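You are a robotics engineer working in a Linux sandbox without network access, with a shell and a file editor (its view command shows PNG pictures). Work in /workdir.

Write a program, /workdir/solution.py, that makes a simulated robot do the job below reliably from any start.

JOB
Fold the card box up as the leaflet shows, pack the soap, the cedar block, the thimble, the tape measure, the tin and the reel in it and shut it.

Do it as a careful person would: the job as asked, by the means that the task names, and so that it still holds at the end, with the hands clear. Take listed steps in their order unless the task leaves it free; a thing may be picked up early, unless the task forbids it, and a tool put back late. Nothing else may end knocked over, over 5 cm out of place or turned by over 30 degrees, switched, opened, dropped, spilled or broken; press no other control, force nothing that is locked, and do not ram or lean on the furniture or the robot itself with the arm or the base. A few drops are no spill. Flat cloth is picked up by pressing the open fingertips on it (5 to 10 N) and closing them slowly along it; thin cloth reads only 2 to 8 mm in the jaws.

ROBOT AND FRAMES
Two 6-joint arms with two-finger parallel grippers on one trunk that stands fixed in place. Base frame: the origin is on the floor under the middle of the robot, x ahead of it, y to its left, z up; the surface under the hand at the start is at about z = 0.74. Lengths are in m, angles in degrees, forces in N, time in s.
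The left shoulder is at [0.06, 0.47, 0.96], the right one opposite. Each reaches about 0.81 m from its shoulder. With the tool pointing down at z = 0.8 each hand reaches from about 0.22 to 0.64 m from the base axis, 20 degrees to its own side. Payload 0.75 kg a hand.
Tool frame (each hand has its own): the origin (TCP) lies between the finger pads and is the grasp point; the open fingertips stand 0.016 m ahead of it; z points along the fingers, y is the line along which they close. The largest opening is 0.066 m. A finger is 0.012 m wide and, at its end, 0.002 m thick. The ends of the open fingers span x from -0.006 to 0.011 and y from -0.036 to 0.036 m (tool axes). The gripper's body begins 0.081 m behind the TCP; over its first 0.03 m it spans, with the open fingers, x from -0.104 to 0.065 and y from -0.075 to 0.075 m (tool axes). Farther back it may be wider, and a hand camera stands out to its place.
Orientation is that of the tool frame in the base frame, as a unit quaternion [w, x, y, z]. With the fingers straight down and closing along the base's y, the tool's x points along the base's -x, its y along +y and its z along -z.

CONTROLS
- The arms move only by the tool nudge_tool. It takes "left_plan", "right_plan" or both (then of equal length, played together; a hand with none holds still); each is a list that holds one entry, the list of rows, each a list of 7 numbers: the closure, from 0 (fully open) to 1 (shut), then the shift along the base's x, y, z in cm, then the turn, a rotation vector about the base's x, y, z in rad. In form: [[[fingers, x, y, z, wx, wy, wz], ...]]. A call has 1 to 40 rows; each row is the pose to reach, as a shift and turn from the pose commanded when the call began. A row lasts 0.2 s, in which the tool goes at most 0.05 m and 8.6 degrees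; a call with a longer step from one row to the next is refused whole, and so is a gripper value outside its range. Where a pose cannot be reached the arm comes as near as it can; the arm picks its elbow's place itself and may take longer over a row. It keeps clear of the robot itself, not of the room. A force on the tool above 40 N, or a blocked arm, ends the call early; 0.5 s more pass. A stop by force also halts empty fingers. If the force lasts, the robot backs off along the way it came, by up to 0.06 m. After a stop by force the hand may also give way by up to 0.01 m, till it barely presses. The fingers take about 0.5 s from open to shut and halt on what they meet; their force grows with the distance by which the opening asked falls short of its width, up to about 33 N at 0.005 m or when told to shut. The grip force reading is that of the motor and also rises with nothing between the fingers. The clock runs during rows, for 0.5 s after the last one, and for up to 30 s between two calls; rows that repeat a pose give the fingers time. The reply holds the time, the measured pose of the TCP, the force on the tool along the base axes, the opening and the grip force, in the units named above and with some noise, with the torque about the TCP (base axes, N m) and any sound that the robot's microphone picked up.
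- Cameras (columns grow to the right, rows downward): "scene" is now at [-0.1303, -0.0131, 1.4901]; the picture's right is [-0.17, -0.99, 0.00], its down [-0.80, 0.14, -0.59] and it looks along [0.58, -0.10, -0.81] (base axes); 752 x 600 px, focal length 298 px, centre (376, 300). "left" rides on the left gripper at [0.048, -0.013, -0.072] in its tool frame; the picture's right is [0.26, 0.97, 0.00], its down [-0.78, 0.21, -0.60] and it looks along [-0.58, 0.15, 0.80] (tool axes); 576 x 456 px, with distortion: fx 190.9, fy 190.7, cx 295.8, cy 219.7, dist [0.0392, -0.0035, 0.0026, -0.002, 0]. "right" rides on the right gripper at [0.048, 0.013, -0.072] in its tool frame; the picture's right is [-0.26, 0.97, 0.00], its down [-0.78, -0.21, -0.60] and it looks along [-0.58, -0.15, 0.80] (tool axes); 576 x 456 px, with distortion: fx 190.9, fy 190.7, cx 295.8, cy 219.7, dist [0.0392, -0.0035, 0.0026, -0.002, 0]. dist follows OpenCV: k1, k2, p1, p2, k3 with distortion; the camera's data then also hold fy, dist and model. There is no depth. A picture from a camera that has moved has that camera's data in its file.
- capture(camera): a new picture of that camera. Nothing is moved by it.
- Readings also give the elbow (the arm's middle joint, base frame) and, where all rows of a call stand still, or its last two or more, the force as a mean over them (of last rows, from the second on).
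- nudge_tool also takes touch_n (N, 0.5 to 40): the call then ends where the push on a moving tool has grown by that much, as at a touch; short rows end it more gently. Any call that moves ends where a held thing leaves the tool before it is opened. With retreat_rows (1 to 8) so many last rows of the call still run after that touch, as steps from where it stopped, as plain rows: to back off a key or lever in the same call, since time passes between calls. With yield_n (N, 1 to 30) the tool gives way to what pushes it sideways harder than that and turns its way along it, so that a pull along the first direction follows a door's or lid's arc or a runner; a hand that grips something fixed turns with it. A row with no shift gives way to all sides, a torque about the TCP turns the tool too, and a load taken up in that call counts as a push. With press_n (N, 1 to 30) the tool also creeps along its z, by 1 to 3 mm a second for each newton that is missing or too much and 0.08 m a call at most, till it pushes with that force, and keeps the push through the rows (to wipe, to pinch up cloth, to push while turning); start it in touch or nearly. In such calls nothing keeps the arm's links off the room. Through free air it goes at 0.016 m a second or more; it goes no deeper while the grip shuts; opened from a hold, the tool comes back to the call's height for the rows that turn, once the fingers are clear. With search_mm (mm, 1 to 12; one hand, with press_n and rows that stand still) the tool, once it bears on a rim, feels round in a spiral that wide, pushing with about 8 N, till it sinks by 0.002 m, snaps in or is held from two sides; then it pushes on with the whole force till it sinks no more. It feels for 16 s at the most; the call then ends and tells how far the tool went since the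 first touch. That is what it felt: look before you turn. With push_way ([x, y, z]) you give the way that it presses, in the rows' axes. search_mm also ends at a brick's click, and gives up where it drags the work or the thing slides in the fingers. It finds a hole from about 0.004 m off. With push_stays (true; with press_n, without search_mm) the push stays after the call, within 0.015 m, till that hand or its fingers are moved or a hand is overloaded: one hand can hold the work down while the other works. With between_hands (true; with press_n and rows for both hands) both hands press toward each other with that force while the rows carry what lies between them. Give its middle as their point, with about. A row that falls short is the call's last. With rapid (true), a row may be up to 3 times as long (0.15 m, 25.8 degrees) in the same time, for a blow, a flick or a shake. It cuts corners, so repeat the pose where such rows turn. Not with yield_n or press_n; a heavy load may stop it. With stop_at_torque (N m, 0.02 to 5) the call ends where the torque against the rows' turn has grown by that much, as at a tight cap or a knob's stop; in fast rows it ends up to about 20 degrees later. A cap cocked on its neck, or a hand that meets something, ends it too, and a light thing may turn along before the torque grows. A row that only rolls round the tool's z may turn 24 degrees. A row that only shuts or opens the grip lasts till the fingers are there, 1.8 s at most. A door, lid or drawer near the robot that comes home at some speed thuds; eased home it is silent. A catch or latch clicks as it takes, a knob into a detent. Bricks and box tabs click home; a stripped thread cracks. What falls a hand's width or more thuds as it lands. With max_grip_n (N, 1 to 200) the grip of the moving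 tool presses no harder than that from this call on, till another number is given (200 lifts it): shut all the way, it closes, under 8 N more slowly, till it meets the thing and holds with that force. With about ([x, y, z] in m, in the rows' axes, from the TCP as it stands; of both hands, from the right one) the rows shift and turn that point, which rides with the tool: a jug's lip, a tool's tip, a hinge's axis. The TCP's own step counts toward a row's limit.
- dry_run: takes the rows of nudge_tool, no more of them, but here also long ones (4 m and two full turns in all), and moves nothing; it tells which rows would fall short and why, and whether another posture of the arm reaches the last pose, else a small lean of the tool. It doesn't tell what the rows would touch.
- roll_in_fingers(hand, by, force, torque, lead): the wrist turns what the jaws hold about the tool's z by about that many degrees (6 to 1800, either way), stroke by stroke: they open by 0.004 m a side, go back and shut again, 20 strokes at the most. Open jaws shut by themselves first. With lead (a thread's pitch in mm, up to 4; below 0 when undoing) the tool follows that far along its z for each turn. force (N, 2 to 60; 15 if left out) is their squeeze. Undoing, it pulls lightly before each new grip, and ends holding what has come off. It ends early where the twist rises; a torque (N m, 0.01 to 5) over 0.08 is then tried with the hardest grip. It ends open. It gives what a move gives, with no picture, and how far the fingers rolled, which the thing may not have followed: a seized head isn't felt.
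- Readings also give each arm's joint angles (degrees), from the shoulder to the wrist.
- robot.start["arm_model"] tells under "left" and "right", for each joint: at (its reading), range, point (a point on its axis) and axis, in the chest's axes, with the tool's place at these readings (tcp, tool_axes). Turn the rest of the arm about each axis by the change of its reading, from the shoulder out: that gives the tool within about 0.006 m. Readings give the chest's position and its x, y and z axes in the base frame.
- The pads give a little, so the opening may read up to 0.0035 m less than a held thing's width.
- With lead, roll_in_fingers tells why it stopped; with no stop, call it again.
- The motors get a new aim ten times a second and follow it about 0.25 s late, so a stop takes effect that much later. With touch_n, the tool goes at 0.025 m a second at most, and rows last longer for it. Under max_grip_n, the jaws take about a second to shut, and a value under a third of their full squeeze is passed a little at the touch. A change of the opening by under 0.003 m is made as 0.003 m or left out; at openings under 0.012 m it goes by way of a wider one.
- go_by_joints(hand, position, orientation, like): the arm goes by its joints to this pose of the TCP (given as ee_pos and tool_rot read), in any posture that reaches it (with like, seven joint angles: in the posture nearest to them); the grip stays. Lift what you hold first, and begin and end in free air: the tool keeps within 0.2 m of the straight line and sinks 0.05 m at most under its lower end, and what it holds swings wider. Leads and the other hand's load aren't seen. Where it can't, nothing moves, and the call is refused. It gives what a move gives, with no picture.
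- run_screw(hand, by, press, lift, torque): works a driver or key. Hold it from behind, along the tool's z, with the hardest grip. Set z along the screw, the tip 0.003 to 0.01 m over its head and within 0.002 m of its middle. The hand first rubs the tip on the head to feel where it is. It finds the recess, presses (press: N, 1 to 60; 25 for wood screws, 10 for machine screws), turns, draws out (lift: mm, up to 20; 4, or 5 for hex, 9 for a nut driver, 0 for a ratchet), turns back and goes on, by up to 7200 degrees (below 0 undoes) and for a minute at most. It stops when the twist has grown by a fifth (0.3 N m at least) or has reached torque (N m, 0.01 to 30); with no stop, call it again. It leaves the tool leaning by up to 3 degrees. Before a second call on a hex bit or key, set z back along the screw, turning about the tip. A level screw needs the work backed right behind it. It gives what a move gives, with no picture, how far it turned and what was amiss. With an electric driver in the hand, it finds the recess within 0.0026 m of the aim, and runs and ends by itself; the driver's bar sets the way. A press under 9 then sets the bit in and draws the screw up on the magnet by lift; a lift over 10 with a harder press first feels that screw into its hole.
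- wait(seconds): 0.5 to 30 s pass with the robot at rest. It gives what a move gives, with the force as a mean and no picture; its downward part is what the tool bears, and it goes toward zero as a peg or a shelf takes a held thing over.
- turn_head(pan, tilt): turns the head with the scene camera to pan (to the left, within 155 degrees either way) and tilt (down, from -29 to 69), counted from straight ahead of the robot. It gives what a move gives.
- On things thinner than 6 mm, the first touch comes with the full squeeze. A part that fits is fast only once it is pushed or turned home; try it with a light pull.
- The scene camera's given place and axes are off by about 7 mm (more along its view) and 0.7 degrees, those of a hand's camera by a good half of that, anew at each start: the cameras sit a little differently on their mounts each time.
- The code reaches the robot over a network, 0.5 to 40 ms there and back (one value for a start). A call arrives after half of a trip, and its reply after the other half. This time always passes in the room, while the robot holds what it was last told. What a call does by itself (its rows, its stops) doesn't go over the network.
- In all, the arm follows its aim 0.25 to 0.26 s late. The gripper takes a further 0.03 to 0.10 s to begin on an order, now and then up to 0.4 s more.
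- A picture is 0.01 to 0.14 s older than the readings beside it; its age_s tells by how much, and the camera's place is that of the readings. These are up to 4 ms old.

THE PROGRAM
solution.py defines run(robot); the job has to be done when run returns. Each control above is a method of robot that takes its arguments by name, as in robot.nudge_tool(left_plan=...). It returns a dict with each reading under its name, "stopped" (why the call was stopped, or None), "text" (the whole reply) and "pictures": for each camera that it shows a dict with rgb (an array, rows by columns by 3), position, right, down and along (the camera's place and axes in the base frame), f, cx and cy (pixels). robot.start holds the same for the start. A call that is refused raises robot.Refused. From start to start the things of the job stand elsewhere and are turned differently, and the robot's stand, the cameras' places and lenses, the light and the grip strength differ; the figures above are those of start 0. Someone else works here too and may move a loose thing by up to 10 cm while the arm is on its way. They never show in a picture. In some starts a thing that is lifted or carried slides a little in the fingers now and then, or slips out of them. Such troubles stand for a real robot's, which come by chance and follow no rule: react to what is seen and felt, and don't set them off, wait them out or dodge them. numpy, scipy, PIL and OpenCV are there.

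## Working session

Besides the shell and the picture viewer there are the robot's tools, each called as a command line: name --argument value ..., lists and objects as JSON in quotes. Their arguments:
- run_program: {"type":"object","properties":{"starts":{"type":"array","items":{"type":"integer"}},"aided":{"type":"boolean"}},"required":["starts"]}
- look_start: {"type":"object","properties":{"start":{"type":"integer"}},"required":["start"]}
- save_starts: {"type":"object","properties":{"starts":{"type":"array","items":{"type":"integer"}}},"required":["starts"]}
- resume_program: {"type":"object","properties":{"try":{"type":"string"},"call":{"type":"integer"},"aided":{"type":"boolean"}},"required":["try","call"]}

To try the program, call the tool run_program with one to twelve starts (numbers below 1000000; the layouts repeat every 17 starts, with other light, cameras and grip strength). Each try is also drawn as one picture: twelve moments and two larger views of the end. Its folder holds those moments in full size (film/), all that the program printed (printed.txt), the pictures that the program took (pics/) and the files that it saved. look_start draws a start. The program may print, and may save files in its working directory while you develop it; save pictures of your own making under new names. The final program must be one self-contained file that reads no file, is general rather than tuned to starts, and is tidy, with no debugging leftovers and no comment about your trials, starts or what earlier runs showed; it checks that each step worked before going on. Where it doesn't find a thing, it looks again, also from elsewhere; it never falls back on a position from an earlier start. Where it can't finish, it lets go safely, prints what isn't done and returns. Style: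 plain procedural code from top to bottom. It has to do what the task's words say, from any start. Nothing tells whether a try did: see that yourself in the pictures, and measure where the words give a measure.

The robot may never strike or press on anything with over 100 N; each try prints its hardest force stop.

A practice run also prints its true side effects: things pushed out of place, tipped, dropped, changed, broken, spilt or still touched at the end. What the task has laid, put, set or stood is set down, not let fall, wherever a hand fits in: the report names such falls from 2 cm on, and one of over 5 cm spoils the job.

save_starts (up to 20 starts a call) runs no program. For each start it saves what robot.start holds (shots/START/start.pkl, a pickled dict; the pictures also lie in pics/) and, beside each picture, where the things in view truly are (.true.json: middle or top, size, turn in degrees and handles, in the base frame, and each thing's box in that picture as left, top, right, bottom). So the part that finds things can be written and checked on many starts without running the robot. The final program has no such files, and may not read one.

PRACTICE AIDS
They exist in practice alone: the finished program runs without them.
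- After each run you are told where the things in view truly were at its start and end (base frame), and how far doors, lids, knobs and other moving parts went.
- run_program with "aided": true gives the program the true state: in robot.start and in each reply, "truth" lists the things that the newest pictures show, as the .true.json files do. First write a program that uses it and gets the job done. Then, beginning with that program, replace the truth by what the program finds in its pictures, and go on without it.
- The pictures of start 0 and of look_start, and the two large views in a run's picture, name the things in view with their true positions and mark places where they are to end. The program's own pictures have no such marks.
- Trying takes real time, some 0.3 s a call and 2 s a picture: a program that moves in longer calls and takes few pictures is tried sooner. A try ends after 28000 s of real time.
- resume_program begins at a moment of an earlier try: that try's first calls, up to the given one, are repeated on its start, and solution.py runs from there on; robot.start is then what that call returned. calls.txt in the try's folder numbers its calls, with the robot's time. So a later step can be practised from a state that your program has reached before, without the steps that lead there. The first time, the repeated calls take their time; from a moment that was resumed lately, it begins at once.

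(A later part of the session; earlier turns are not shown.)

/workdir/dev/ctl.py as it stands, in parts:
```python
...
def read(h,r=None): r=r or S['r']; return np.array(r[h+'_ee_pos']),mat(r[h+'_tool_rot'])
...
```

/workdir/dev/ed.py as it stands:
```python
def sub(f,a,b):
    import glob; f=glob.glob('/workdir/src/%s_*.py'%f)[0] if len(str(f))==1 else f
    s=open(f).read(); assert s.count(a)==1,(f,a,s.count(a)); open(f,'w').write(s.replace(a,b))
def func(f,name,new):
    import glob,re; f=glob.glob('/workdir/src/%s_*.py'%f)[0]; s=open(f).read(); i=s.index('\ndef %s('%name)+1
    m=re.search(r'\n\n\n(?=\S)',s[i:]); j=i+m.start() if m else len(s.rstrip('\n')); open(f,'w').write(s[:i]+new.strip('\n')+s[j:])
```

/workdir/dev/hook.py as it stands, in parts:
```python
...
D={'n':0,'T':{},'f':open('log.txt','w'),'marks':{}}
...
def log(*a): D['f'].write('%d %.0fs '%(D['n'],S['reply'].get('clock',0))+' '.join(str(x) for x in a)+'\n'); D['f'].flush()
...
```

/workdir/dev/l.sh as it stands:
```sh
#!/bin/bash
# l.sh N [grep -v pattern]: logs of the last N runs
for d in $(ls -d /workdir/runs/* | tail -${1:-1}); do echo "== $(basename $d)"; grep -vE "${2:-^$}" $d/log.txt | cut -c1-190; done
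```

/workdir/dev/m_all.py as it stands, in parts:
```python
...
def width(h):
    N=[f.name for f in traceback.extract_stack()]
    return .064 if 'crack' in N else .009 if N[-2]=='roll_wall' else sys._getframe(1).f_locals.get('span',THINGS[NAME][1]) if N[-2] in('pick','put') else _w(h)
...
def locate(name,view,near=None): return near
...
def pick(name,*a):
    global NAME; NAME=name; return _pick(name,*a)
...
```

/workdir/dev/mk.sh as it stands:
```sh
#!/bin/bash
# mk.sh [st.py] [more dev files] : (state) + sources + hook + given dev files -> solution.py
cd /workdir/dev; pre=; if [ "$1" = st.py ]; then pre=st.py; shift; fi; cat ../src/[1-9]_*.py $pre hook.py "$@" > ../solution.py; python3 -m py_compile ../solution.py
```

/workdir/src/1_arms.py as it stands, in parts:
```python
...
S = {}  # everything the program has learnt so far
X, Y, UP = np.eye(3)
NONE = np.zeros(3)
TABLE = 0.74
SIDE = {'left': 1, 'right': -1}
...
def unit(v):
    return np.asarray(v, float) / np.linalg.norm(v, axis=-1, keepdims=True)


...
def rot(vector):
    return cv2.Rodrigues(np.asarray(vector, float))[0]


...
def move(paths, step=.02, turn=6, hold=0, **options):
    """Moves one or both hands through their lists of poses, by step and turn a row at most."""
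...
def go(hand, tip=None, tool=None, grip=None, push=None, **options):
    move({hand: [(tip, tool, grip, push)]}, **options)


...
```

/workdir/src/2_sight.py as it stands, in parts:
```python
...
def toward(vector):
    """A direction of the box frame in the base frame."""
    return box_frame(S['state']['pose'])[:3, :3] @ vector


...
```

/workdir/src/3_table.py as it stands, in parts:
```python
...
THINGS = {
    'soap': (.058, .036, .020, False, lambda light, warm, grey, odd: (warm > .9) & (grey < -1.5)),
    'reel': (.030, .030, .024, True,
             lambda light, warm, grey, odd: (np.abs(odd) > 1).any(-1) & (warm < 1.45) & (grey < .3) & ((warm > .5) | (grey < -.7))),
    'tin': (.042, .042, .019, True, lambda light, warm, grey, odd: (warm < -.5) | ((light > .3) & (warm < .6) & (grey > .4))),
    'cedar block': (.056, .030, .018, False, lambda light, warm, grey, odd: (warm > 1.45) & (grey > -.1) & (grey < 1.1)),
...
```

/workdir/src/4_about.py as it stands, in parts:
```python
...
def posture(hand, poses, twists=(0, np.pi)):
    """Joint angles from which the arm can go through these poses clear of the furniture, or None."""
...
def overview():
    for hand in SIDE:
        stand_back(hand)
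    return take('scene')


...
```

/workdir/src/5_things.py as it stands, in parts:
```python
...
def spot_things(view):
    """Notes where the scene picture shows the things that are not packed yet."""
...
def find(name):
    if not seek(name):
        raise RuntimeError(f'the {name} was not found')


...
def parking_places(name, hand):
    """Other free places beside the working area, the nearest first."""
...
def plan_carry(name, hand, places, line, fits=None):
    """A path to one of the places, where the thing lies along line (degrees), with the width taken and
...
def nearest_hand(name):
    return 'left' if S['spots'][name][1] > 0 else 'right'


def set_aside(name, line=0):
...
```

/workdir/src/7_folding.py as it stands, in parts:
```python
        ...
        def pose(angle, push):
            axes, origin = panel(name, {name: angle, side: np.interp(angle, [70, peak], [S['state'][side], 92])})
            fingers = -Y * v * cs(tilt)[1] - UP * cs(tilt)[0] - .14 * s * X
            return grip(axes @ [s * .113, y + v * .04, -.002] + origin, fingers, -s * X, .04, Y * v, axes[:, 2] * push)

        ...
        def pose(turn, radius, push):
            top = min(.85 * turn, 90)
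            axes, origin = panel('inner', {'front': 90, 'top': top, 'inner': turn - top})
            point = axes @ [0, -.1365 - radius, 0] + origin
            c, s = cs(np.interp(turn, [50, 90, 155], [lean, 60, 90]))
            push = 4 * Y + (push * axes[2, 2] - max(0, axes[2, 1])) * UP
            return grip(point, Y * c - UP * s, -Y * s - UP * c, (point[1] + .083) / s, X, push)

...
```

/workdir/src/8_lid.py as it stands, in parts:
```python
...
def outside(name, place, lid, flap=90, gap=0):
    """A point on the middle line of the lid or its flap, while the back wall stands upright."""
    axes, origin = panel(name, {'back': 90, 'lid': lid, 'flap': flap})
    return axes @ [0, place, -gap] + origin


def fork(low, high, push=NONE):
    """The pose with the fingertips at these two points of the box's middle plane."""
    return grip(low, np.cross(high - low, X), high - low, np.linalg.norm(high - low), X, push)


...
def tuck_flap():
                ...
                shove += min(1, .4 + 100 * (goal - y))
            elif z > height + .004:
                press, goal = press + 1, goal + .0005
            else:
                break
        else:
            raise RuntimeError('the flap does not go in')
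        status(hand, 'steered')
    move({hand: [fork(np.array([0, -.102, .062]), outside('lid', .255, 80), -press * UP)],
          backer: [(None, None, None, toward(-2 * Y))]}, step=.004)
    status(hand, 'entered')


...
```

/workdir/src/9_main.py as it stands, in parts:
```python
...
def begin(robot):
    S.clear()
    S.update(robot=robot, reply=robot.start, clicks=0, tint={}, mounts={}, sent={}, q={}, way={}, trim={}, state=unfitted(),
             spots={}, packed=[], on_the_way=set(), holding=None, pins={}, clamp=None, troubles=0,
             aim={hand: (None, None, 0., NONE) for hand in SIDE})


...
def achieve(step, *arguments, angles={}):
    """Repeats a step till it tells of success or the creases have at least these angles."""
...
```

```bash
cd /workdir; grep -n "MARK pack tin" runs/096_start13/log.txt; sed -n '/MARK pack tin/,$p' runs/096_start13/log.txt | cut -c1-220 | head -50; echo; sed -n '/MARK pack thimble/,$p' runs/096_start6/log.txt | grep -vE "locate|chose" | cut -c1-230; grep -hE "PRINT" runs/096_start6/log.txt; cat src/5_things.py
```

```text
185:669 1050s MARK pack tin
669 1050s MARK pack tin
673 1056s locate cedar block right [  0.361  -0.399 179.841] err [ 6.3 -2.2] 0  
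677 1065s    ! heard: thud
677 1065s    ! stopped in row 12 (right hand): the held thing left the tool; the commanded pose is now the measured one
678 1066s PRINT pack cedar block: stopped in row 12 (right hand): the held thing left the tool; the commanded pose is now the measured one
685 1076s look l 0.96 0.400 -0.001 -1.0 err 9 -5 0.0 | 
687 1078s locate cedar block scene [  0.38   -0.348 176.529] err [14.  -5.2] -4  TILT
690 1083s locate cedar block right [   0.371   -0.345 -178.678] err [ 4.6 -1.6] 0  TILT
695 1091s PRINT pack cedar block: the cedar block is not in the fingers
703 1100s look l 0.95 0.400 -0.001 -1.0 err 9 -5 0.0 | 
705 1102s locate cedar block scene [  0.38   -0.348 176.268] err [14.3 -5.2] -5  TILT
708 1107s locate cedar block right [   0.37    -0.344 -177.994] err [ 4.4 -1.3] 1  TILT
713 1115s PRINT pack cedar block: the cedar block is not in the fingers
721 1124s look l 0.95 0.400 -0.001 -1.0 err 9 -5 0.0 | 
723 1126s locate cedar block scene [  0.379  -0.346 177.296] err [14.4 -5.8] -5  TILT
726 1131s locate cedar block right [   0.37    -0.342 -177.274] err [ 4.7 -1.8] 1  TILT
729 1138s PRINT pack cedar block: the cedar block is not in the fingers
737 1147s look l 0.95 0.400 -0.001 -1.0 err 9 -5 0.0 | 
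739 1149s locate cedar block scene [  0.379  -0.344 177.745] err [14.1 -5.8] -5  TILT
742 1154s locate cedar block right [   0.37    -0.339 -176.381] err [ 5.1 -1.3] 1  TILT
745 1160s PRINT pack cedar block: the cedar block is not in the fingers
753 1170s look l 0.95 0.400 -0.001 -1.0 err 9 -5 0.0 | 
755 1172s locate cedar block scene [  0.379  -0.341 178.959] err [14.1 -5.9] -5  TILT
758 1176s locate cedar block right [   0.369   -0.337 -175.592] err [ 4.2 -2.3] 0  TILT
761 1183s PRINT pack cedar block: the cedar block is not in the fingers
769 1192s look l 0.95 0.400 -0.001 -1.0 err 9 -5 0.0 | 
769 1192s Traceback (most recent call last):
  File "solution.py", line 1905, in achieve
    try: _achieve(step,*a,**k)
         ~~~~~~~~^^^^^^^^^^^^^
  File "solution.py", line 1814, in achieve
    raise RuntimeError(name)
RuntimeError: pack cedar block

769 1192s PRINT Not done: "pack cedar block" and the steps after it.  Packed: soap, reel, tin.

681 1120s MARK pack thimble
687 1126s look r 0.96 0.396 -0.001 1.5 err -7 2 -0.5 | nBE 87(82)
693 1134s look l 0.95 0.398 -0.006 1.2 err -6 -1 0.2 | 
697 1142s    raised back top 80.9 lid 22.5 flap 61.1 nW 97.6 fW 99.0 box 0.4040 0.0050 l tip [  0.3  75.7 132.6] err [ 0.3 -0.2 -0. ] F [1. 3. 0.] w 0.0658 f 0.1
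701 1147s    lowered top 80.9 back 90.5 lid 59.3 flap 61.0 box 0.4040 0.0050 r tip [  0.1 -83.   48. ] err [-2.7  1.6  2. ] F [ 1. -2.  3.] w 0.0094 f 0.3
705 1150s look lr 0.94 0.398 -0.003 1.0 err -6 2 -0.0 | lid 63(60) flap 56(61)
709 1156s    near top 80.9 back 90.5 lid 60.1 flap 61.0 nW 97.6 box 0.4040 0.0050 r tip [ -0.6 -60.  119.1] err [-0.6  0.1  1. ] F [ 2. -3.  1.] w 0.0405 f 0.0
710 1159s    squeeze 2.0 2.0 [ -0.613 -68.977  78.682] [ 4.924 84.249 39.28 ] r tip [ -0.7 -50.7  87.6] err [-0.7  0.3 -0.1] F [ 0. -3.  1.] w 0.0407 f 1.0
711 1160s    squeeze 2.5 2.0 [ -0.656 -68.762  78.777] [ 4.922 84.151 39.279] r tip [ -0.7 -50.5  87.7] err [-0.7  0.5 -0. ] F [ 1. -5.  1.] w 0.0407 f 1.6
712 1160s    squeeze 3.0 2.0 [ -0.687 -68.573  78.774] [ 4.823 84.152 39.28 ] r tip [ -0.7 -50.3  87.7] err [-0.7  0.7 -0. ] F [ 2. -5.  2.] w 0.0407 f 0.8
713 1161s    squeeze 3.5 2.0 [ -0.684 -68.473  78.674] [ 4.918 83.856 39.277] r tip [ -0.7 -50.2  87.6] err [-0.7  0.8 -0.1] F [ 1. -5.  2.] w 0.0407 f 1.4
714 1162s    squeeze 3.9 2.0 [ -0.718 -68.384  78.77 ] [ 4.794 83.661 39.248] r tip [ -0.7 -50.1  87.7] err [-0.7  0.9 -0. ] F [ 0. -4.  1.] w 0.0407 f 1.7
715 1163s    squeeze 4.3 2.0 [ -0.686 -68.276  78.772] [ 5.137 83.064 39.14 ] r tip [ -0.7 -50.   87.7] err [-0.7  1.  -0. ] F [ 1. -6.  2.] w 0.0407 f 1.5
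717 1163s    steered top 80.9 back 89.1 lid 70.5 flap 94.5 nW 97.5 box 0.4040 0.0060 r tip [ -0.7 -50.   87.7] err [-0.7  1.  -0. ] F [ 1. -6.  2.] w 0.0407 f 1.5
718 1164s    squeeze 4.3 2.0 [  0.108 -67.218  67.83 ] [ 5.28  82.675 39.115] r tip [  0.1 -48.9  76.8] err [0.1 2.1 2.1] F [-2. -2.  2.] w 0.0407 f 1.3
720 1164s    steered top 80.9 back 89.3 lid 74.2 flap 101.2 nW 97.5 box 0.4040 0.0060 r tip [  0.1 -48.9  76.8] err [0.1 2.1 2.1] F [-2. -2.  2.] w 0.0407 f 1.3
721 1166s    squeeze 4.3 2.0 [  0.603 -64.548  59.182] [ 4.951 82.781 39.246] r tip [  0.6 -47.7  67.6] err [0.6 3.3 1.9] F [-1. -3.  3.] w 0.0377 f 3.3
723 1166s    steered top 80.9 back 89.4 lid 77.8 flap 110.6 nW 97.5 box 0.4030 0.0060 r tip [  0.6 -47.7  67.6] err [0.6 3.3 1.9] F [-1. -3.  3.] w 0.0377 f 3.3
726 1168s    entered top 80.9 back 86.7 lid 80.9 flap 92.1 nW 97.5 box 0.4030 -0.0080 r tip [  2.3 -68.9  69. ] err [2.3 2.9 1.6] F [ 2. -1.  2.] w 0.0616 f 0.9
729 1170s    held top 80.9 back 90.5 lid 91.8 flap 88.5 nW 97.5 box 0.4030 -0.0080 r tip [  1.9 -81.1  44.1] err [ 1.9 -0.3 -2.8] F [ 2. -2.  1.] w 0.0614 f 0.5
734 1199s    down top 80.9 back 88.0 lid 94.5 flap 85.3 nW 97.5 box 0.4030 -0.0080 r tip [  1.6 -79.1  43.7] err [ 1.6  1.7 -3.2] F [ 0. -1.  3.] w 0.0614 f 0.2
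737 1201s    lifted top 80.9 back 87.7 lid 94.7 flap 85.0 box 0.4030 -0.0080 r tip [  2.9 -79.5  69.8] err [ 2.9  1.3 -2. ] F [ 0. -1. -1.] w 0.0614 f 0.0
743 1210s look r 0.90 0.398 0.001 1.4 err -5 -7 0.4 | back 95(88) lid 97(95)
743 1210s MARK shut_lid
743 1210s PRINT The box is folded, packed and shut.
743 1210s PRINT The box is folded, packed and shut.
# ---------------------------------------------------------------- moving the things

def spot_things(view):
    """Notes where the scene picture shows the things that are not packed yet."""
    for name in THINGS:
        spot = None if name in S['packed'] else locate(name, view)
        if spot is not None:
            S['spots'][name] = spot
        else:
            S['spots'].pop(name, None)


def seek(name):
    """Looks for a thing on the table with the scene camera, or else with the hands' cameras; tells whether it is there."""
    if name in S['spots']:
        return True
    spot_things(overview())
    for hand, s in SIDE.items():
        for x, y in ((.40, .36), (.52, .36), (.48, .12), (.27, .30)):
            if name not in S['spots']:
                leave(hand)
                jump(hand, np.array([x, s * y, TABLE + clear_height() + .03]), frame(np.array([.3, -s * .2, -1]), -X))
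                spot = locate(name, take(hand), np.array([x + .07, s * y]))
                if spot is not None:
                    S['spots'][name] = spot
        stand_back(hand)
    return name in S['spots']


def find(name):
    if not seek(name):
        raise RuntimeError(f'the {name} was not found')


def room(name, point):
    """How far a point of the table is from the other things."""
    return min([np.linalg.norm(spot[:2] - point[:2]) - .55 * THINGS[other][0]
                for other, spot in S['spots'].items() if other != name], default=1)


def grasps(name, spot):
    """Ways to take a thing, the best first: tool axes, the width taken and the jaws' direction in degrees."""
    length, breadth, _, is_round, _ = THINGS[name]
    ways = [(breadth, a) for a in range(0, 180, 15)] if is_round else [(breadth, spot[2] + 90), (length, spot[2])]
    found = []
    for span, angle in ways:
        jaws = np.array([*cs(angle), 0])
        gap = min(room(name, spot + s * jaws * min(OPEN, span + .026) / 2) for s in (1, -1))
        for tilt in (0, 7, -7, 14, -14, 20, -20, 30, -30, 38, -38, 45, -45, 52, -52):
            fingers = np.cross(jaws, UP) * cs(tilt)[1] - UP * cs(tilt)[0]
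            cost = abs(tilt) + abs(angle - 90) / 30 + 50 * (span > breadth) + 6000 * max(0, .018 - gap)
            found += [(cost, frame(fingers, s * np.cross(jaws, fingers)), span, angle) for s in (1, -1)]
    return [way[1:] for way in sorted(found, key=lambda way: way[0])]


def parking_places(name, hand):
    """Other free places beside the working area, the nearest first."""
    ends = S['ends'][0] + .045, S['ends'][1] - .045
    places = [np.array([x, y, TABLE]) for x in np.arange(max(.29, S['edge'] + .05), .63, .015)
              for y in SIDE[hand] * np.array([.40, .425, .45, .48]) if ends[0] < y < ends[1]]
    distances = [np.linalg.norm(place[:2] - S['spots'][name][:2]) for place in places]
    return [places[i] for i in np.argsort(distances) if distances[i] > .03 and room(name, places[i]) > .055]


def route(start, end):
    """Points from over start to over end, as low as the box lets a thing and the hand pass."""
    rim = np.einsum('nij,nj->ni', placements(S['state'])[RIM_PANEL, :3], RIM_POINT)
    points = np.linspace(start, end, 12)
    relief = np.interp(np.abs(rim[:, 1] - points[:, 1:2]), [.06, .08, .13, .2], [0, .07, .07, .3])
    points[:, 2] = np.maximum(TABLE + .03, (rim[:, 2] + .028 - relief).max(1))
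    return points


def carrying_path(name, tool, turn, points, place):
    """Poses from over the thing down to it, along the points and down to its place."""
    low = (.004 if name == 'tape measure' else .006) * UP + .005 * abs(tool[2, 0]) * UP + .004 * tool[:, 2] * [1, 1, 0]
    start, turns = np.array([*points[0, :2], TABLE]) + low, [rot(t * turn * UP) for t in np.linspace(0, 1, len(points))]
    across = [(point + turned @ low, turned @ tool) for point, turned in zip(points, turns)]
    return [(start - .07 * tool[:, 2], tool), (start, tool)] + across + [(place + turns[-1] @ low, across[-1][1])]


def plan_carry(name, hand, places, line, fits=None):
    """A path to one of the places, where the thing lies along line (degrees), with the width taken and
    the arm's posture, or None.  If fits is given, it has to approve of the hand's axes at the place."""
    spot = np.array([*S['spots'][name][:2], TABLE])
    routes = [route(spot, place) for place in places]
    for tool, span, angle in grasps(name, S['spots'][name]):
        lengthwise = span > THINGS[name][1]
        if (fits and lengthwise) or posture(hand, carrying_path(name, tool, 0, spot[None] + .03 * UP, spot)) is None:
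            continue
        aligned = wrap(2 * np.radians(line + 90 * (not lengthwise) - angle)) / 2
        for turn in [aligned, aligned - np.pi * np.sign(aligned)] + ([] if fits else [0, .6, -.6, 1.2, -1.2]):
            if fits and not fits(rot(turn * UP) @ tool):
                continue
            for points, place in zip(routes, places):
                path = carrying_path(name, tool, turn, points, place)
                near = posture(hand, way_up(hand, path[0], .02)[::-1] + path + way_up(hand, path[-1], .06))
                if near is not None:
                    return path, span, near
    return None


def pick(name, hand, planner):
    """Takes a thing where the hand's camera last saw it and brings it over its place; returns the tip's place there."""
    plan = planner()
    for attempt in range(4):
        if plan is None:
            return None
        expected, (path, span, near) = S['spots'].pop(name), plan
        arrive(hand, (*path[0], closure(span + .026)), near, .02)
        spot = locate(name, take(hand), expected)
        if spot is None:
            raise RuntimeError(f'the {name} is not where it was seen')
        S['spots'][name], shift = spot, (spot - expected) * [1, 1, 0]
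        if attempt and np.linalg.norm(shift) < .005:
            path = [(tip + shift * (i < 3), tool) for i, (tip, tool) in enumerate(path)]
            break
        plan = planner()
        if plan and np.linalg.norm(shift) < .02 and np.abs(plan[2] - near).max() < .5:
            path, span, _ = plan
            break
    else:
        raise RuntimeError(f'the {name} is not seen twice at one place')
    move({hand: [path[0], (path[1][0] - .02 * path[1][1][:, 2],)]}, step=.015)
    settle(hand)
    go(hand, path[1][0], step=.008)
    go(hand, grip=1., hold=2, max_grip_n=10)
    del S['spots'][name]
    if not -.007 < width(hand) - span < .008:
        raise RuntimeError(f'the {name} is not in the fingers')
    S['holding'] = hand
    S['on_the_way'].add(name)
    move({hand: path[2:-1]}, loaded=True)
    return path[-1][0]


def put(name, hand, tip):
    """Sets down what the hand holds."""
    move({hand: [(np.array([*tip[:2], S['aim'][hand][0][2]]),), (tip + .024 * UP,)]}, step=.012, loaded=True)
    settle(hand)
    go(hand, tip, push=-1.5 * UP, step=.004, hold=1)
    status(hand, 'put ' + name)
    if width(hand) < THINGS[name][1] - .008:
        raise RuntimeError(f'the {name} has slipped out')
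    go(hand, grip=closure(width(hand) + .011), push=NONE, hold=2)
    S['holding'] = None
    S['on_the_way'].remove(name)
    leave(hand, .06)


def nearest_hand(name):
    return 'left' if S['spots'][name][1] > 0 else 'right'


def set_aside(name, line=0):
    find(name)
    hand = nearest_hand(name)
    tip = pick(name, hand, lambda: plan_carry(name, hand, parking_places(name, hand)[:30:2], line))
    if tip is None:
        raise RuntimeError(f'the {name} is out of reach')
    put(name, hand, tip)
    jaws = S['aim'][hand][1][:, 1]
    S['spots'][name] = np.array([*tip[:2], np.degrees(np.arctan2(jaws[0], -jaws[1]))])


def clear_table():
    """Sets aside what stands where the box is to be folded; tells whether there was nothing left to move."""
    spot_things(overview())
    for name in THINGS:
        find(name)
    in_the_way = [name for name, (x, y, _) in S['spots'].items() if abs(y) < .365 and x < max(.67, S['edge'] + .38)]
    for name in in_the_way:
        set_aside(name)
    return not in_the_way
```

```bash
cd /workdir && sed -n '1,/MARK pack tin/p' runs/096_start13/log.txt | grep -vE "chose|MARK" | cut -c1-150 | awk 'NR<14 || /PRINT|!|put|roll|tilt|squeeze|raised/ || NR%7==0' | head -90; cat src/3_table.py
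```

```text
29 31s locate soap scene [ 0.514  0.408 97.143] err [ 9.1 -5.3] -4  
29 31s locate reel scene [   0.657    0.089 -177.893] err [14.3 -3.6]   
29 31s locate tin scene [   0.299    0.387 -135.257] err [ 9.8 -6.3]   
29 31s locate cedar block scene [ 0.369 -0.332 48.595] err [11.6 -4.4] 0  
32 37s locate reel left [  0.655   0.086 146.585] err [12.2 -7.2]   
36 42s locate reel left [  0.656   0.085 155.885] err [13.  -7.6]   
48 62s    put reel l tip [ -85.1 -360.8   11.8] err [-2.6 -1.4  2.7] F [3. 1. 4.] w 0.0265 f 8.3
53 67s locate cedar block right [ 0.365 -0.331 48.503] err [ 8.3 -2.7] 0  
63 82s    put cedar block r tip [-24.  477.8   4.4] err [ 2.4  0.  -1.6] F [-0. -1.  2.] w 0.0296 f 7.9
68 88s locate thimble right [   0.534   -0.265 -153.909] err [ 7.6 -3.1]   
76 102s    put thimble r tip [-185.3  439.4    4.5] err [ 1.2  1.5 -1.5] F [-1. -0.  1.] w 0.0168 f 8.3
81 108s locate soap scene [ 0.514  0.408 98.374] err [ 9.4 -5.4] -3  
81 108s locate reel scene [   0.62     0.406 -153.133] err [13.4 -3.7]   
81 108s locate tin scene [   0.299    0.387 -135.678] err [ 9.8 -6.2]   
117 149s look r 0.92 0.457 0.035 -1.8 err 10 -5 0.2 | 
132 177s    raised nS 44.1 r tip [112.   68.2  14.5] err [ 1.3  2.2 -0.7] F [ 6.  3. 22.] w 0.0519 f 8.4
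153 208s look lr 0.93 0.459 0.038 -1.9 err 9 -4 0.1 | 
186 253s look lr 0.84 0.356 0.034 -0.8 err 9 -4 0.2 | 
220 304s    raised fS 36.8 r tip [-107.3   73.2   13.8] err [-1.6  7.2 -2.6] F [-3. -1. 11.] w 0.0445 f 9.4
227 316s look r 0.99 0.339 0.032 -1.0 err 9 -4 0.0 | 
227 316s PRINT fold side far: the box has moved
269 363s look l 0.92 0.351 0.035 -0.2 err 10 -5 -0.2 | 
304 415s look lr 0.90 0.405 0.025 0.6 err 10 -3 -0.4 | 
353 497s look r 0.92 0.415 0.018 0.2 err 9 -4 0.2 | 
409 593s    front gripped l tip [   3.5 -133.3    8.8] err [3.5 6.7 1.8] F [-1.  2.  2.] w 0.0027 f 17.8
426 629s    roll up l tip [ -9.6 -74.6  55.1] err [-9.6 -7.6  1.2] F [ 1. -8.  2.] w 0.0488 f 0.1
427 632s    roll prebent l tip [ -6.8 -65.5  43.7] err [-6.8  4.7  4.6] F [-2. -1. 10.] w 0.0289 f 2.0
429 639s    roll back l tip [  3.1 -54.4  46.1] err [3.1 6.1 1.4] F [-0. -1.  2.] w 0.055 f 0.0
430 644s    ! stopped in row 17 (left hand): the held thing left the tool; the commanded pose is now the measured one
432 645s    roll end l tip [  2.3 -63.3  19.3] err [2.3 7.6 4.5] F [ 2. -5.  7.] w 0.0254 f 3.7
433 647s    tilt 0 l tip [  1.7 -64.6  19.2] err [-0.5 -1.2 -0.1] F [ 4. -5.  6.] w 0.0211 f 28.1
434 649s    tilt -13 l tip [  2.  -66.2  21.6] err [ 0.3 -1.6  2.5] F [-0. -1.  2.] w 0.0183 f 21.3
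435 652s    tilt 7 l tip [  1.5 -65.7  19.8] err [-0.5  0.5 -1.9] F [ 3. -5. 14.] w 0.0207 f 27.8
437 655s    roll anew l tip [  4.9 -61.6  16. ] err [ 4.9  4.6 -4. ] F [-3.  3.  1.] w 0.032 f 0.5
438 656s    tilt 0 l tip [  3.6 -65.6  15.8] err [-1.3 -4.1 -0.2] F [ 2. -6.  8.] w 0.0203 f 29.1
439 658s    tilt -13 l tip [  3.4 -69.3  16.7] err [-0.2 -3.7  0.9] F [-1. -1.  4.] w 0.0125 f 28.9
440 661s    ! heard: click, click
440 661s    tilt 10 l tip [  2.8 -72.7  14.6] err [-0.6 -3.4 -2. ] F [ 4. -9. 20.] w 0.0105 f 28.8
466 695s look r 0.98 0.410 0.087 -0.0 err 9 -5 -0.0 tilt 1 | 
483 736s look r 0.95 0.410 0.087 0.1 err 9 -6 0.1 | 
511 790s    ! stopped in row 16 (right hand): the held thing left the tool; the commanded pose is now the measured one
512 790s    ! stopped (right hand): the held thing left the tool; the commanded pose is now the measured one
513 803s    squeezed r tip [ 68.  179.1 127.6] err [-1.8 -0.8  2.5] F [ 1.  1. -0.] w 0.007 f 3.2
519 812s look r 0.97 0.415 0.089 0.3 err 10 -4 0.3 | back 40(40) lid 11(12) nW 96?
526 822s look l 0.79 0.424 0.018 -18.2 err 12 1 0.8 tilt 1 | 
559 877s    ! stopped in row 16 (right hand): the held thing left the tool; the commanded pose is now the measured one
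561 890s    squeezed r tip [-69.8 177.4 126.6] err [-0.  -0.8  1.3] F [-2.  2.  2.] w 0.0074 f 3.8
574 906s look l 0.76 0.421 0.007 -7.2 err 8 -9 -1.2 tilt 2 | 
609 961s look l 0.94 0.401 -0.000 -0.3 err 10 -5 -0.3 | 
630 992s    put soap l tip [-48.9 -26.3   4.5] err [ 2.1 -3.3 -4.5] F [ 2. -3.  3.] w 0.0355 f 8.6
651 1022s    put reel l tip [ 10.6 -24.9   7.8] err [ 1.6 -1.9 -1.2] F [ 1. -2.  0.] w 0.0289 f 8.6
667 1046s    put tin l tip [ 60.2 -25.2   5.8] err [ 1.2 -2.2 -3.2] F [ 0. -1.  1.] w 0.041 f 8.4
# ---------------------------------------------------------------- the table and what stands on it

# length, width, height, whether round, and the test for its colours
THINGS = {
    'soap': (.058, .036, .020, False, lambda light, warm, grey, odd: (warm > .9) & (grey < -1.5)),
    'reel': (.030, .030, .024, True,
             lambda light, warm, grey, odd: (np.abs(odd) > 1).any(-1) & (warm < 1.45) & (grey < .3) & ((warm > .5) | (grey < -.7))),
    'tin': (.042, .042, .019, True, lambda light, warm, grey, odd: (warm < -.5) | ((light > .3) & (warm < .6) & (grey > .4))),
    'cedar block': (.056, .030, .018, False, lambda light, warm, grey, odd: (warm > 1.45) & (grey > -.1) & (grey < 1.1)),
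    'tape measure': (.046, .046, .017, True, lambda light, warm, grey, odd: (warm > 1.6) & (grey > 1.3)),
    'thimble': (.019, .019, .023, True, lambda light, warm, grey, odd: (odd[..., 0] > .7) & (grey > -.3))}
SCENE_SLACK = [.015, .01, .02, .012, .012, .012]


def top_view(view, x_range, y_range, height, step):
    """The picture as seen from above at this height: the grid's points and the image on it."""
    x, y = np.meshgrid(np.arange(*x_range, step), np.arange(*y_range, step), indexing='ij')
    points = np.dstack([x, y, np.full_like(x, TABLE + height)])
    return points, sample(view['image'], project(view, points, *camera(view, S['state'])))


def disc(radius):
    return cv2.getStructuringElement(cv2.MORPH_ELLIPSE, (2 * int(radius) + 1,) * 2)


def largest(mask):
    count, labels, stats, _ = cv2.connectedComponentsWithStats(mask.astype(np.uint8))
    if count < 2:
        raise RuntimeError('nothing of the expected colour is in the picture')
    return labels == 1 + stats[1:, cv2.CC_STAT_AREA].argmax()


def survey(view):
    """Finds the table's edges and the leaflet; returns the points of the table that card covers."""
    points, image = top_view(view, (.18, .85), (-.75, .75), 0, .003)
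    table = cv2.morphologyEx(is_table(image).astype(np.uint8), cv2.MORPH_OPEN, disc(2)) > 0
    x, y = points[:, 0, 0], points[0, :, 1]
    S['edge'] = x[table[:, np.abs(y) < .45].mean(1) > .2].min()
    across = y[table[(x > S['edge']) & (x < S['edge'] + .3)].mean(0) > .3]
    S['ends'] = across.min(), across.max()
    white = (image[..., 0] > np.median(image[table, 0]) + .4) & (image[..., 2] > .4) & (np.abs(points[..., 1]) < .4)
    leaflet = points[largest(cv2.morphologyEx(white.astype(np.uint8), cv2.MORPH_CLOSE, disc(1)))]
    S['leaflet outline'] = cv2.convexHull(leaflet[:, :2].astype(np.float32))[:, 0]
    card = is_card(image) & (points[..., 0] > S['edge'] + .01) & (np.abs(points[..., 1]) < .4)
    return points[largest(cv2.morphologyEx(card.astype(np.uint8), cv2.MORPH_OPEN, disc(2)))][:, :2]


def find_blank(view):
    """Finds the flat blank, and by the side on which its lid lies gives each hand its part."""
    covered = survey(view)
    axis = np.linalg.eigh(np.cov(covered.T))[1][:, 1]
    found = []
    for hand, m in SIDE.items():
        S['front'] = hand
        lid_way = axis * -np.sign(m * axis[1])
        middle = covered.mean(0) - .06 * lid_way
        S['state'] = {**unfitted(), 'pose': np.array([middle[0], m * middle[1], np.degrees(np.arcsin(lid_way[0]))])}
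        refine([view], {'pose': [.03, .03, 8], 'scene mount': SCENE_SLACK}, (12, 8, 5, 3))
        found.append((agreement([view], S['state']), hand, S['state']))
    _, S['front'], S['state'] = max(found, key=lambda f: f[0])
    S['lid'] = OTHER[S['front']]
    return matched([view]) > .8


def outside_of(outline, points):
    """How far each point lies outside a convex outline (counter-clockwise)."""
    sides = unit(np.roll(outline, -1, 0) - outline)
    normals = np.column_stack([sides[:, 1], -sides[:, 0]])
    return (points[..., :2] @ normals.T - (normals * outline).sum(1)).max(-1)


def locate(name, view, near=None):
    """Where the picture shows a thing, near a place or anywhere on the table: (x, y, turn) or None."""
    length, breadth, height, _, colours = THINGS[name]
    level = height / 2
    if name == 'thimble':  # it mirrors the table, so only its dome stands out
        length, breadth, height, level = .014, .014, .005, .020
    step = .002 if view['name'] == 'scene' else .001
    window = ((.18, .85), (-.75, .75)) if near is None else near[:2, None] + [-.15, .15]
    points, image = top_view(view, *window, level, step)
    origin = camera(view, S['state'])[0]
    levels = np.clip(image * [40, 30, 30] + [0, 100, 128], 0, 255).astype(np.uint8)
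    usual = (cv2.medianBlur(levels, 2 * int(.026 / step) + 1) - np.array([0, 100, 128])) / [40, 30, 30]
    odd = (image - usual) / [.13, .3, .35]
    mask = colours(image[..., 0] - np.median(image[..., 0][is_table(image)]), image[..., 1], image[..., 2], odd)
    rays = points[::2, ::2] - origin
    box = (cast(placements(S['state']), origin, rays.reshape(-1, 3))[0] >= 0).reshape(rays.shape[:2])
    box = cv2.dilate(cv2.resize(box.astype(np.uint8), mask.shape[::-1], interpolation=0), disc(.004 / step))
    ground = origin + (points - origin) * (TABLE - origin[2]) / (TABLE + level - origin[2])
    mask &= ((points[..., 0] > S['edge']) & (points[..., 1] > S['ends'][0]) & (points[..., 1] < S['ends'][1])
             & (outside_of(S['leaflet outline'], ground) > .004) & (box == 0))
    for other, spot in S['spots'].items():
        if name == 'thimble' and other != name:
            mask &= np.linalg.norm(points[..., :2] - spot[:2], axis=-1) > .5 * THINGS[other][1] + .008
    core, inner, ring = (disc(r / step) for r in (.55 * breadth, .5 * length + .009, .5 * length + .018))
    ring -= np.pad(inner, (len(ring) - len(inner)) // 2)
    clutter = 1.3 * mask + (.5 if name == 'thimble' else .25) * (2 - is_table(usual) - is_table(image))
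    score = (cv2.filter2D(mask.astype(np.float32), -1, core / core.sum())
             - cv2.filter2D(clutter.astype(np.float32), -1, ring / ring.sum()))
    middle = points[np.unravel_index(score.argmax(), score.shape)]
    if score.max() < .2:
        return None
    distance = np.linalg.norm(points - middle, axis=-1)
    labels = cv2.connectedComponents((mask & (distance < .6 * length + .014)).astype(np.uint8))[1]
    blob = np.isin(labels, labels[mask & (distance < .55 * breadth)])
    moments = cv2.moments(cv2.convexHull(points[blob][:, :2].astype(np.float32)))
    slant = height * (middle - origin)[:2] / (origin[2] - middle[2])
    if not (.12 if name == 'thimble' else .3) < moments['m00'] / (breadth * (length + np.linalg.norm(slant))) < 1.7:
        return None
    spread = np.array([[moments['mu20'], moments['mu11']], [moments['mu11'], moments['mu02']]]) / moments['m00']
    long_way = np.linalg.eigh(spread - np.outer(slant, slant) / 12)[1][:, 1]
    return np.array([moments['m10'] / moments['m00'], moments['m01'] / moments['m00'],
                     np.degrees(np.arctan2(long_way[1], long_way[0]))])
```

```bash
cd /workdir && python3 - <<'EOF'
exec(open('dev/ed.py').read())
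sub(5,"    if not -.007 < width(hand) - span < .008:\n","    if not .012 < width(hand) < span + .012:\n")
sub(5,"    if width(hand) < THINGS[name][1] - .008:\n","    if width(hand) < .01:\n")
sub(8,"""    move({hand: [fork(np.array([0, -.102, .062]), outside('lid', .255, 80), -press * UP)],
          backer: [(None, None, None, toward(-2 * Y))]}, step=.004)
""","""    move({hand: [pose(np.array([0, -.071, .057]), 0, press), fork(np.array([0, -.102, .062]), outside('lid', .255, 80), -press * UP)],
          backer: [(None, None, None, NONE)]}, step=.004)
""")
EOF
cat > dev/drop.py <<'EOF'
def drop(name):
    find(name); hand=nearest_hand(name)
    tip=pick(name,hand,lambda: plan_carry(name,hand,parking_places(name,hand)[:30:2],0))
    if tip is None: return True
    t,R=S['aim'][hand][:2]
    axis=R[:,1] if THINGS[name][3] else np.cross(R[:,1],UP)
    for s in (1,-1):
        Q=rot(s*1.0*unit(axis))@R; p=t*[1,1,0]+(TABLE+.05)*UP-SIDE[hand]*.05*Y
        if posture(hand,[(t,R),(p,Q)],S['q'][hand][3:4]) is not None: go(hand,p,R); go(hand,p,Q); break
    else: log('no tilt')
    go(hand,grip=0.,hold=2,max_grip_n=200); S['holding']=None
    go(hand,S['aim'][hand][0]+.08*UP,R); return True
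def run(robot):
    begin(robot); achieve(calibrate); spot_things(overview())
    for name in ('thimble','reel','soap','tin','cedar block','tape measure'):
        try:
            achieve(drop,name); v=overview(); t=D['T'].get(name); log('DROPPED',name,t['centre'],t['tilt'],locate(name,v))
            D['k']=0
            def again(name):
                D['k']+=1
                if D['k']>2: return True
                set_aside(name); return True
            achieve(again,name)
        except RuntimeError as e: log('FAIL',name,e)
EOF
dev/mk.sh drop.py
```

```text
(no output)
```

run_program --starts '[3,4]' --aided true

```text
start 3: the program ran to its end; ended at 294 s after 208 calls; force stops 0; side effects: none; picture: runs/097_start3/film.png
truly, at the start (base frame, m): card box middle [0.461, 0.038, 0.741], turned 170.0 degrees; soap middle [0.327, 0.25, 0.75], turned 178.0 degrees; card box inside top [0.461, 0.036, 0.743], turned 170.0 degrees; cedar block middle [0.466, -0.359, 0.749], turned 149.0 degrees; thimble middle [0.665, -0.249, 0.751], turned 0.0 degrees; tape measure middle [0.3, -0.329, 0.748], turned 110.0 degrees; tin middle [0.578, 0.314, 0.749], turned -100.0 degrees; reel middle [0.5, 0.265, 0.752], turned -121.0 degrees; card box right lid wing middle [0.317, -0.15, 0.741], turned to 0.0 degrees (shut 90.0, open 0.0); card box right front ear middle [0.36, 0.164, 0.741], turned to -0.0 degrees (shut 90.0, open 0.0); card box right back ear middle [0.325, -0.045, 0.741], turned to 0.0 degrees (shut 90.0, open 0.0); card box lid middle [0.426, -0.165, 0.741], turned to 0.0 degrees (shut 90.0, open 0.0); card box right side middle [0.342, 0.058, 0.741], turned to 0.0 degrees (shut 90.0, open 0.0); card box back wall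 middle [0.443, -0.066, 0.741], turned to -0.0 degrees (shut 90.0, open 0.0); card box lid flap middle [0.41, -0.26, 0.741], turned to 0.0 degrees (shut 90.0, open 0.0); card box front wall middle [0.479, 0.142, 0.741], turned to -0.0 degrees (shut 90.0, open 0.0)
truly, at the end (base frame, m): card box middle [0.461, 0.038, 0.741], turned 170.0 degrees; soap middle [0.327, 0.397, 0.75], turned 179.0 degrees; card box inside top [0.461, 0.036, 0.743], turned 170.0 degrees; cedar block middle [0.393, -0.405, 0.749], turned 179.0 degrees; thimble middle [0.56, -0.407, 0.748], turned -154.0 degrees; tape measure middle [0.287, -0.404, 0.748], turned 110.0 degrees; tin middle [0.609, 0.446, 0.749], turned -100.0 degrees; reel middle [0.532, 0.397, 0.752], turned -121.0 degrees; card box lid flap middle [0.41, -0.26, 0.741], turned to 0.0 degrees (shut 90.0, open 0.0); card box right lid wing middle [0.317, -0.15, 0.741], turned to 0.0 degrees (shut 90.0, open 0.0); card box lid middle [0.426, -0.165, 0.741], turned to 0.0 degrees (shut 90.0, open 0.0); card box left lid wing middle [0.535, -0.187, 0.741], turned to 0.0 degrees (shut 90.0, open 0.0); card box right back ear middle [0.325, -0.045, 0.741], turned to 0.0 degrees (shut 90.0, open 0.0); card box back wall middle [0.443, -0.066, 0.741], turned to -0.0 degrees (shut 90.0, open 0.0)
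truly, parts that move: card box right lid wing turns from 90 (shut) to 0 (open) degrees: 0 at the start, 0 to 0 on the way, 0 at the end; card box right front ear turns from 90 (shut) to 0 (open) degrees: -0 at the start, -0 to -0 on the way, -0 at the end; card box right back ear turns from 90 (shut) to 0 (open) degrees: 0 at the start, 0 to 0 on the way, 0 at the end; card box lid turns from 90 (shut) to 0 (open) degrees: 0 at the start, 0 to 0 on the way, 0 at the end; card box right side turns from 90 (shut) to 0 (open) degrees: 0 at the start, 0 to 0 on the way, 0 at the end; card box back wall turns from 90 (shut) to 0 (open) degrees: -0 at the start, -0 to -0 on the way, -0 at the end; card box lid flap turns from 90 (shut) to 0 (open) degrees: 0 at the start, 0 to 0 on the way, 0 at the end; card box front wall turns from 90 (shut) to 0 (open) degrees: -0 at the start, -0 to -0 on the way, -0 at the end

start 4: the program ran to its end; ended at 323 s after 224 calls; force stops 0; side effects: none; picture: runs/097_start4/film.png
truly, at the start (base frame, m): card box middle [0.477, 0.011, 0.741], turned 175.0 degrees; soap middle [0.321, 0.267, 0.75], turned -178.0 degrees; card box inside top [0.477, 0.01, 0.743], turned 175.0 degrees; cedar block middle [0.607, -0.363, 0.749], turned 130.0 degrees; thimble middle [0.281, -0.293, 0.751], turned -144.0 degrees; tape measure middle [0.32, -0.374, 0.748], turned -85.0 degrees; tin middle [0.627, 0.255, 0.749], turned -8.0 degrees; reel middle [0.524, 0.27, 0.752], turned 6.0 degrees; card box right lid wing middle [0.35, -0.188, 0.741], turned to 0.0 degrees (shut 90.0, open 0.0); card box right front ear middle [0.366, 0.128, 0.741], turned to -0.0 degrees (shut 90.0, open 0.0); card box lid middle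 [0.461, -0.194, 0.741], turned to 0.0 degrees (shut 90.0, open 0.0); card box right back ear middle [0.349, -0.084, 0.741], turned to 0.0 degrees (shut 90.0, open 0.0); card box right side middle [0.357, 0.021, 0.741], turned to 0.0 degrees (shut 90.0, open 0.0); card box back wall middle [0.469, -0.094, 0.741], turned to -0.0 degrees (shut 90.0, open 0.0); card box lid flap middle [0.453, -0.29, 0.741], turned to 0.0 degrees (shut 90.0, open 0.0); card box front wall middle [0.486, 0.117, 0.741], turned to -0.0 degrees (shut 90.0, open 0.0)
truly, at the end (base frame, m): card box middle [0.477, 0.011, 0.741], turned 175.0 degrees; soap middle [0.317, 0.401, 0.75], turned -180.0 degrees; card box inside top [0.477, 0.01, 0.743], turned 175.0 degrees; cedar block middle [0.615, -0.397, 0.749], turned 1.0 degrees; thimble middle [0.352, -0.446, 0.748], turned -103.0 degrees; tape measure middle [0.251, -0.349, 0.748], turned -95.0 degrees; tin middle [0.619, 0.428, 0.749], turned -9.0 degrees; reel middle [0.498, 0.401, 0.752], turned 10.0 degrees; card box inner wall middle [0.49, 0.171, 0.741], turned to 0.0 degrees (shut 90.0, open 0.0); card box wall top middle [0.488, 0.144, 0.741], turned to -0.0 degrees (shut 90.0, open 0.0); card box front wall middle [0.486, 0.117, 0.741], turned to -0.0 degrees (shut 90.0, open 0.0); card box right front ear middle [0.366, 0.128, 0.741], turned to -0.0 degrees (shut 90.0, open 0.0); card box left front ear middle [0.606, 0.109, 0.741], turned to -0.0 degrees (shut 90.0, open 0.0); card box right side middle [0.357, 0.021, 0.741], turned to 0.0 degrees (shut 90.0, open 0.0); card box left side middle [0.598, 0.002, 0.741], turned to 0.0 degrees (shut 90.0, open 0.0); card box back wall middle [0.469, -0.094, 0.741], turned to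 -0.0 degrees (shut 90.0, open 0.0)
truly, parts that move: card box right lid wing turns from 90 (shut) to 0 (open) degrees: 0 at the start, 0 to 0 on the way, 0 at the end; card box right front ear turns from 90 (shut) to 0 (open) degrees: -0 at the start, -0 to -0 on the way, -0 at the end; card box lid turns from 90 (shut) to 0 (open) degrees: 0 at the start, 0 to 0 on the way, 0 at the end; card box right back ear turns from 90 (shut) to 0 (open) degrees: 0 at the start, 0 to 0 on the way, 0 at the end; card box right side turns from 90 (shut) to 0 (open) degrees: 0 at the start, 0 to 0 on the way, 0 at the end; card box back wall turns from 90 (shut) to 0 (open) degrees: -0 at the start, -0 to -0 on the way, -0 at the end; card box lid flap turns from 90 (shut) to 0 (open) degrees: 0 at the start, 0 to 0 on the way, 0 at the end; card box front wall turns from 90 (shut) to 0 (open) degrees: -0 at the start, -0 to -0 on the way, -0 at the end
```

```bash
cd /workdir && dev/l.sh 2 "chose|MARK|scene \[" | cut -c1-150
```

```text
== 097_start3
32 37s locate thimble right [ 0.664 -0.242 53.662] err [-1.   7.2]   
36 44s locate thimble right [ 0.664 -0.242 54.845] err [-1.2  6.8]   
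44 60s no tilt
49 66s DROPPED thimble [0.595, -0.419, 0.748] 96 [  0.583  -0.41  158.304]
53 71s locate thimble right [  0.593  -0.412 112.445] err [-1.8  7.2]   TILT
60 82s    put thimble r tip [-173.4  417.9    5.3] err [ 0.7 -0.2 -0.7] F [-1. -1.  1.] w 0.0248 f 9.9
65 88s locate reel left [   0.497    0.27  -161.562] err [-3.1  4.9]   
69 97s no tilt
75 104s DROPPED reel [0.498, 0.406, 0.752] 0 [   0.497    0.411 -148.453]
79 107s locate reel left [   0.493    0.41  -145.463] err [-4.8  4.4]   
89 122s    put reel l tip [  -9.  -365.5    4.3] err [ 3.6  0.5 -1.7] F [ 2. -0.  4.] w 0.0265 f 10.6
94 128s locate soap left [  0.321   0.253 178.671] err [-6.4  2.8] 1  
104 147s DROPPED soap [0.33, 0.352, 0.75] 0 [   0.327    0.355 -176.942]
108 152s locate soap left [   0.322    0.355 -178.775] err [-8.   2.7] 0  
115 164s    put soap l tip [ 197.6 -330.6    4.3] err [ 3.   0.8 -1.7] F [-1.  0.  1.] w 0.0354 f 10.2
120 171s locate tin left [ 0.574  0.319 68.052] err [-4.1  4.6]   
127 182s no tilt
132 188s DROPPED tin [0.61, 0.395, 0.749] 0 [   0.604    0.398 -151.389]
136 192s locate tin left [ 0.605  0.4   81.158] err [-4.7  5.1]   
150 209s    put tin l tip [ -77.5 -427.9    5.6] err [ 0.7 -0.2 -0.4] F [-1.  0.  4.] w 0.0409 f 10.1
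155 215s locate cedar block right [  0.466  -0.352 149.512] err [0.2 6.9] 1  
166 236s DROPPED cedar block [0.396, -0.354, 0.749] 0 [   0.395   -0.351 -166.591]
170 239s locate cedar block right [   0.398   -0.349 -166.747] err [2.  4.6] 0  
178 252s    put cedar block r tip [-10.2 446.    4.9] err [ 1.2  0.6 -1.1] F [-0. -1.  3.] w 0.0294 f 10.1
183 258s locate tape measure right [ 0.302 -0.328 69.617] err [2.2 0.7]   
195 276s DROPPED tape measure [0.267, -0.352, 0.748] 0 [  0.267  -0.35  155.637]
199 280s locate tape measure right [  0.269  -0.352 107.158] err [ 2.4 -0.5]   
206 291s    put tape measure r tip [ 93.2 464.    3.2] err [ 1.   1.3 -0.8] F [1. 0. 9.] w 0.0488 f 9.6
== 097_start4
32 36s locate thimble right [ 0.283 -0.295 56.044] err [ 1.8 -1.5]   
42 54s DROPPED thimble [0.356, -0.416, 0.748] 96 [  0.357  -0.415 150.858]
46 58s locate thimble right [  0.357  -0.419 147.162] err [ 1.  -3.1]   TILT
54 72s    put thimble r tip [ 89.6 467.    4.3] err [ 2.6 -0.9 -1.7] F [-1. -1.  0.] w 0.0164 f 7.9
59 78s locate reel left [   0.531    0.269 -173.842] err [ 7.  -0.9]   
63 87s no tilt
69 94s DROPPED reel [0.527, 0.402, 0.752] 0 [   0.535    0.401 -151.455]
73 98s locate reel left [   0.533    0.402 -167.15 ] err [ 6.2 -0.1]   
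80 111s    put reel l tip [  10.8 -391.6    4.9] err [ 0.4  0.2 -1.1] F [-1.  1.  1.] w 0.0265 f 9.2
85 117s locate soap left [   0.325    0.266 -178.395] err [ 3.6 -0.7] 0  
96 137s DROPPED soap [0.32, 0.357, 0.75] 0 [   0.326    0.354 -177.809]
100 142s locate soap left [  0.324   0.357 177.102] err [3.9 0.3] 0  
109 156s    put soap l tip [ 192.4 -376.9    5.1] err [ 2.7 -0.5 -0.9] F [ 0. -2.  8.] w 0.0355 f 8.8
114 164s locate tin left [  0.631   0.253 130.442] err [ 4.  -2.2]   
122 176s no tilt
127 181s DROPPED tin [0.606, 0.399, 0.749] 0 [   0.609    0.393 -149.821]
131 185s locate tin left [  0.611   0.397 100.808] err [ 5.2 -2.2]   
139 199s    put tin l tip [-105.5 -428.1    4.3] err [ 1.6 -1.1 -1.7] F [ 0. -1.  1.] w 0.041 f 9.3
144 205s locate cedar block right [  0.608  -0.366 129.006] err [ 1.4 -3.1] -1  
148 213s PRINT drop cedar block: the cedar block is not in the fingers
157 226s look l 0.94 0.480 0.012 -4.8 err 3 1 0.2 | 
162 233s locate cedar block right [  0.655  -0.303 132.664] err [ 1.7 -2.9] 0  
173 254s DROPPED cedar block [0.618, -0.35, 0.749] 0 [  0.617  -0.35  160.871]
177 259s locate cedar block right [  0.62   -0.353 161.766] err [ 1.5 -2.6] 0  
186 277s    put cedar block r tip [-175.1  399.     4.8] err [ 1.7  1.  -1.2] F [ 0. -0.  0.] w 0.0296 f 8.2
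191 283s locate tape measure right [ 0.322 -0.375 94.334] err [ 1.9 -0.5]   
201 301s DROPPED tape measure [0.251, -0.349, 0.748] 0 [ 0.259 -0.347 87.644]
205 305s locate tape measure right None  [0.251, -0.349, 0.748] 
205 305s PRINT again tape measure: the tape measure is not where it was seen
212 311s look l 0.93 0.480 0.012 -4.8 err 3 1 0.2 | 
217 316s locate tape measure right None  [0.251, -0.349, 0.748] 
217 316s PRINT again tape measure: the tape measure is not where it was seen
224 323s look l 0.93 0.480 0.012 -4.8 err 3 1 0.2 | 
```

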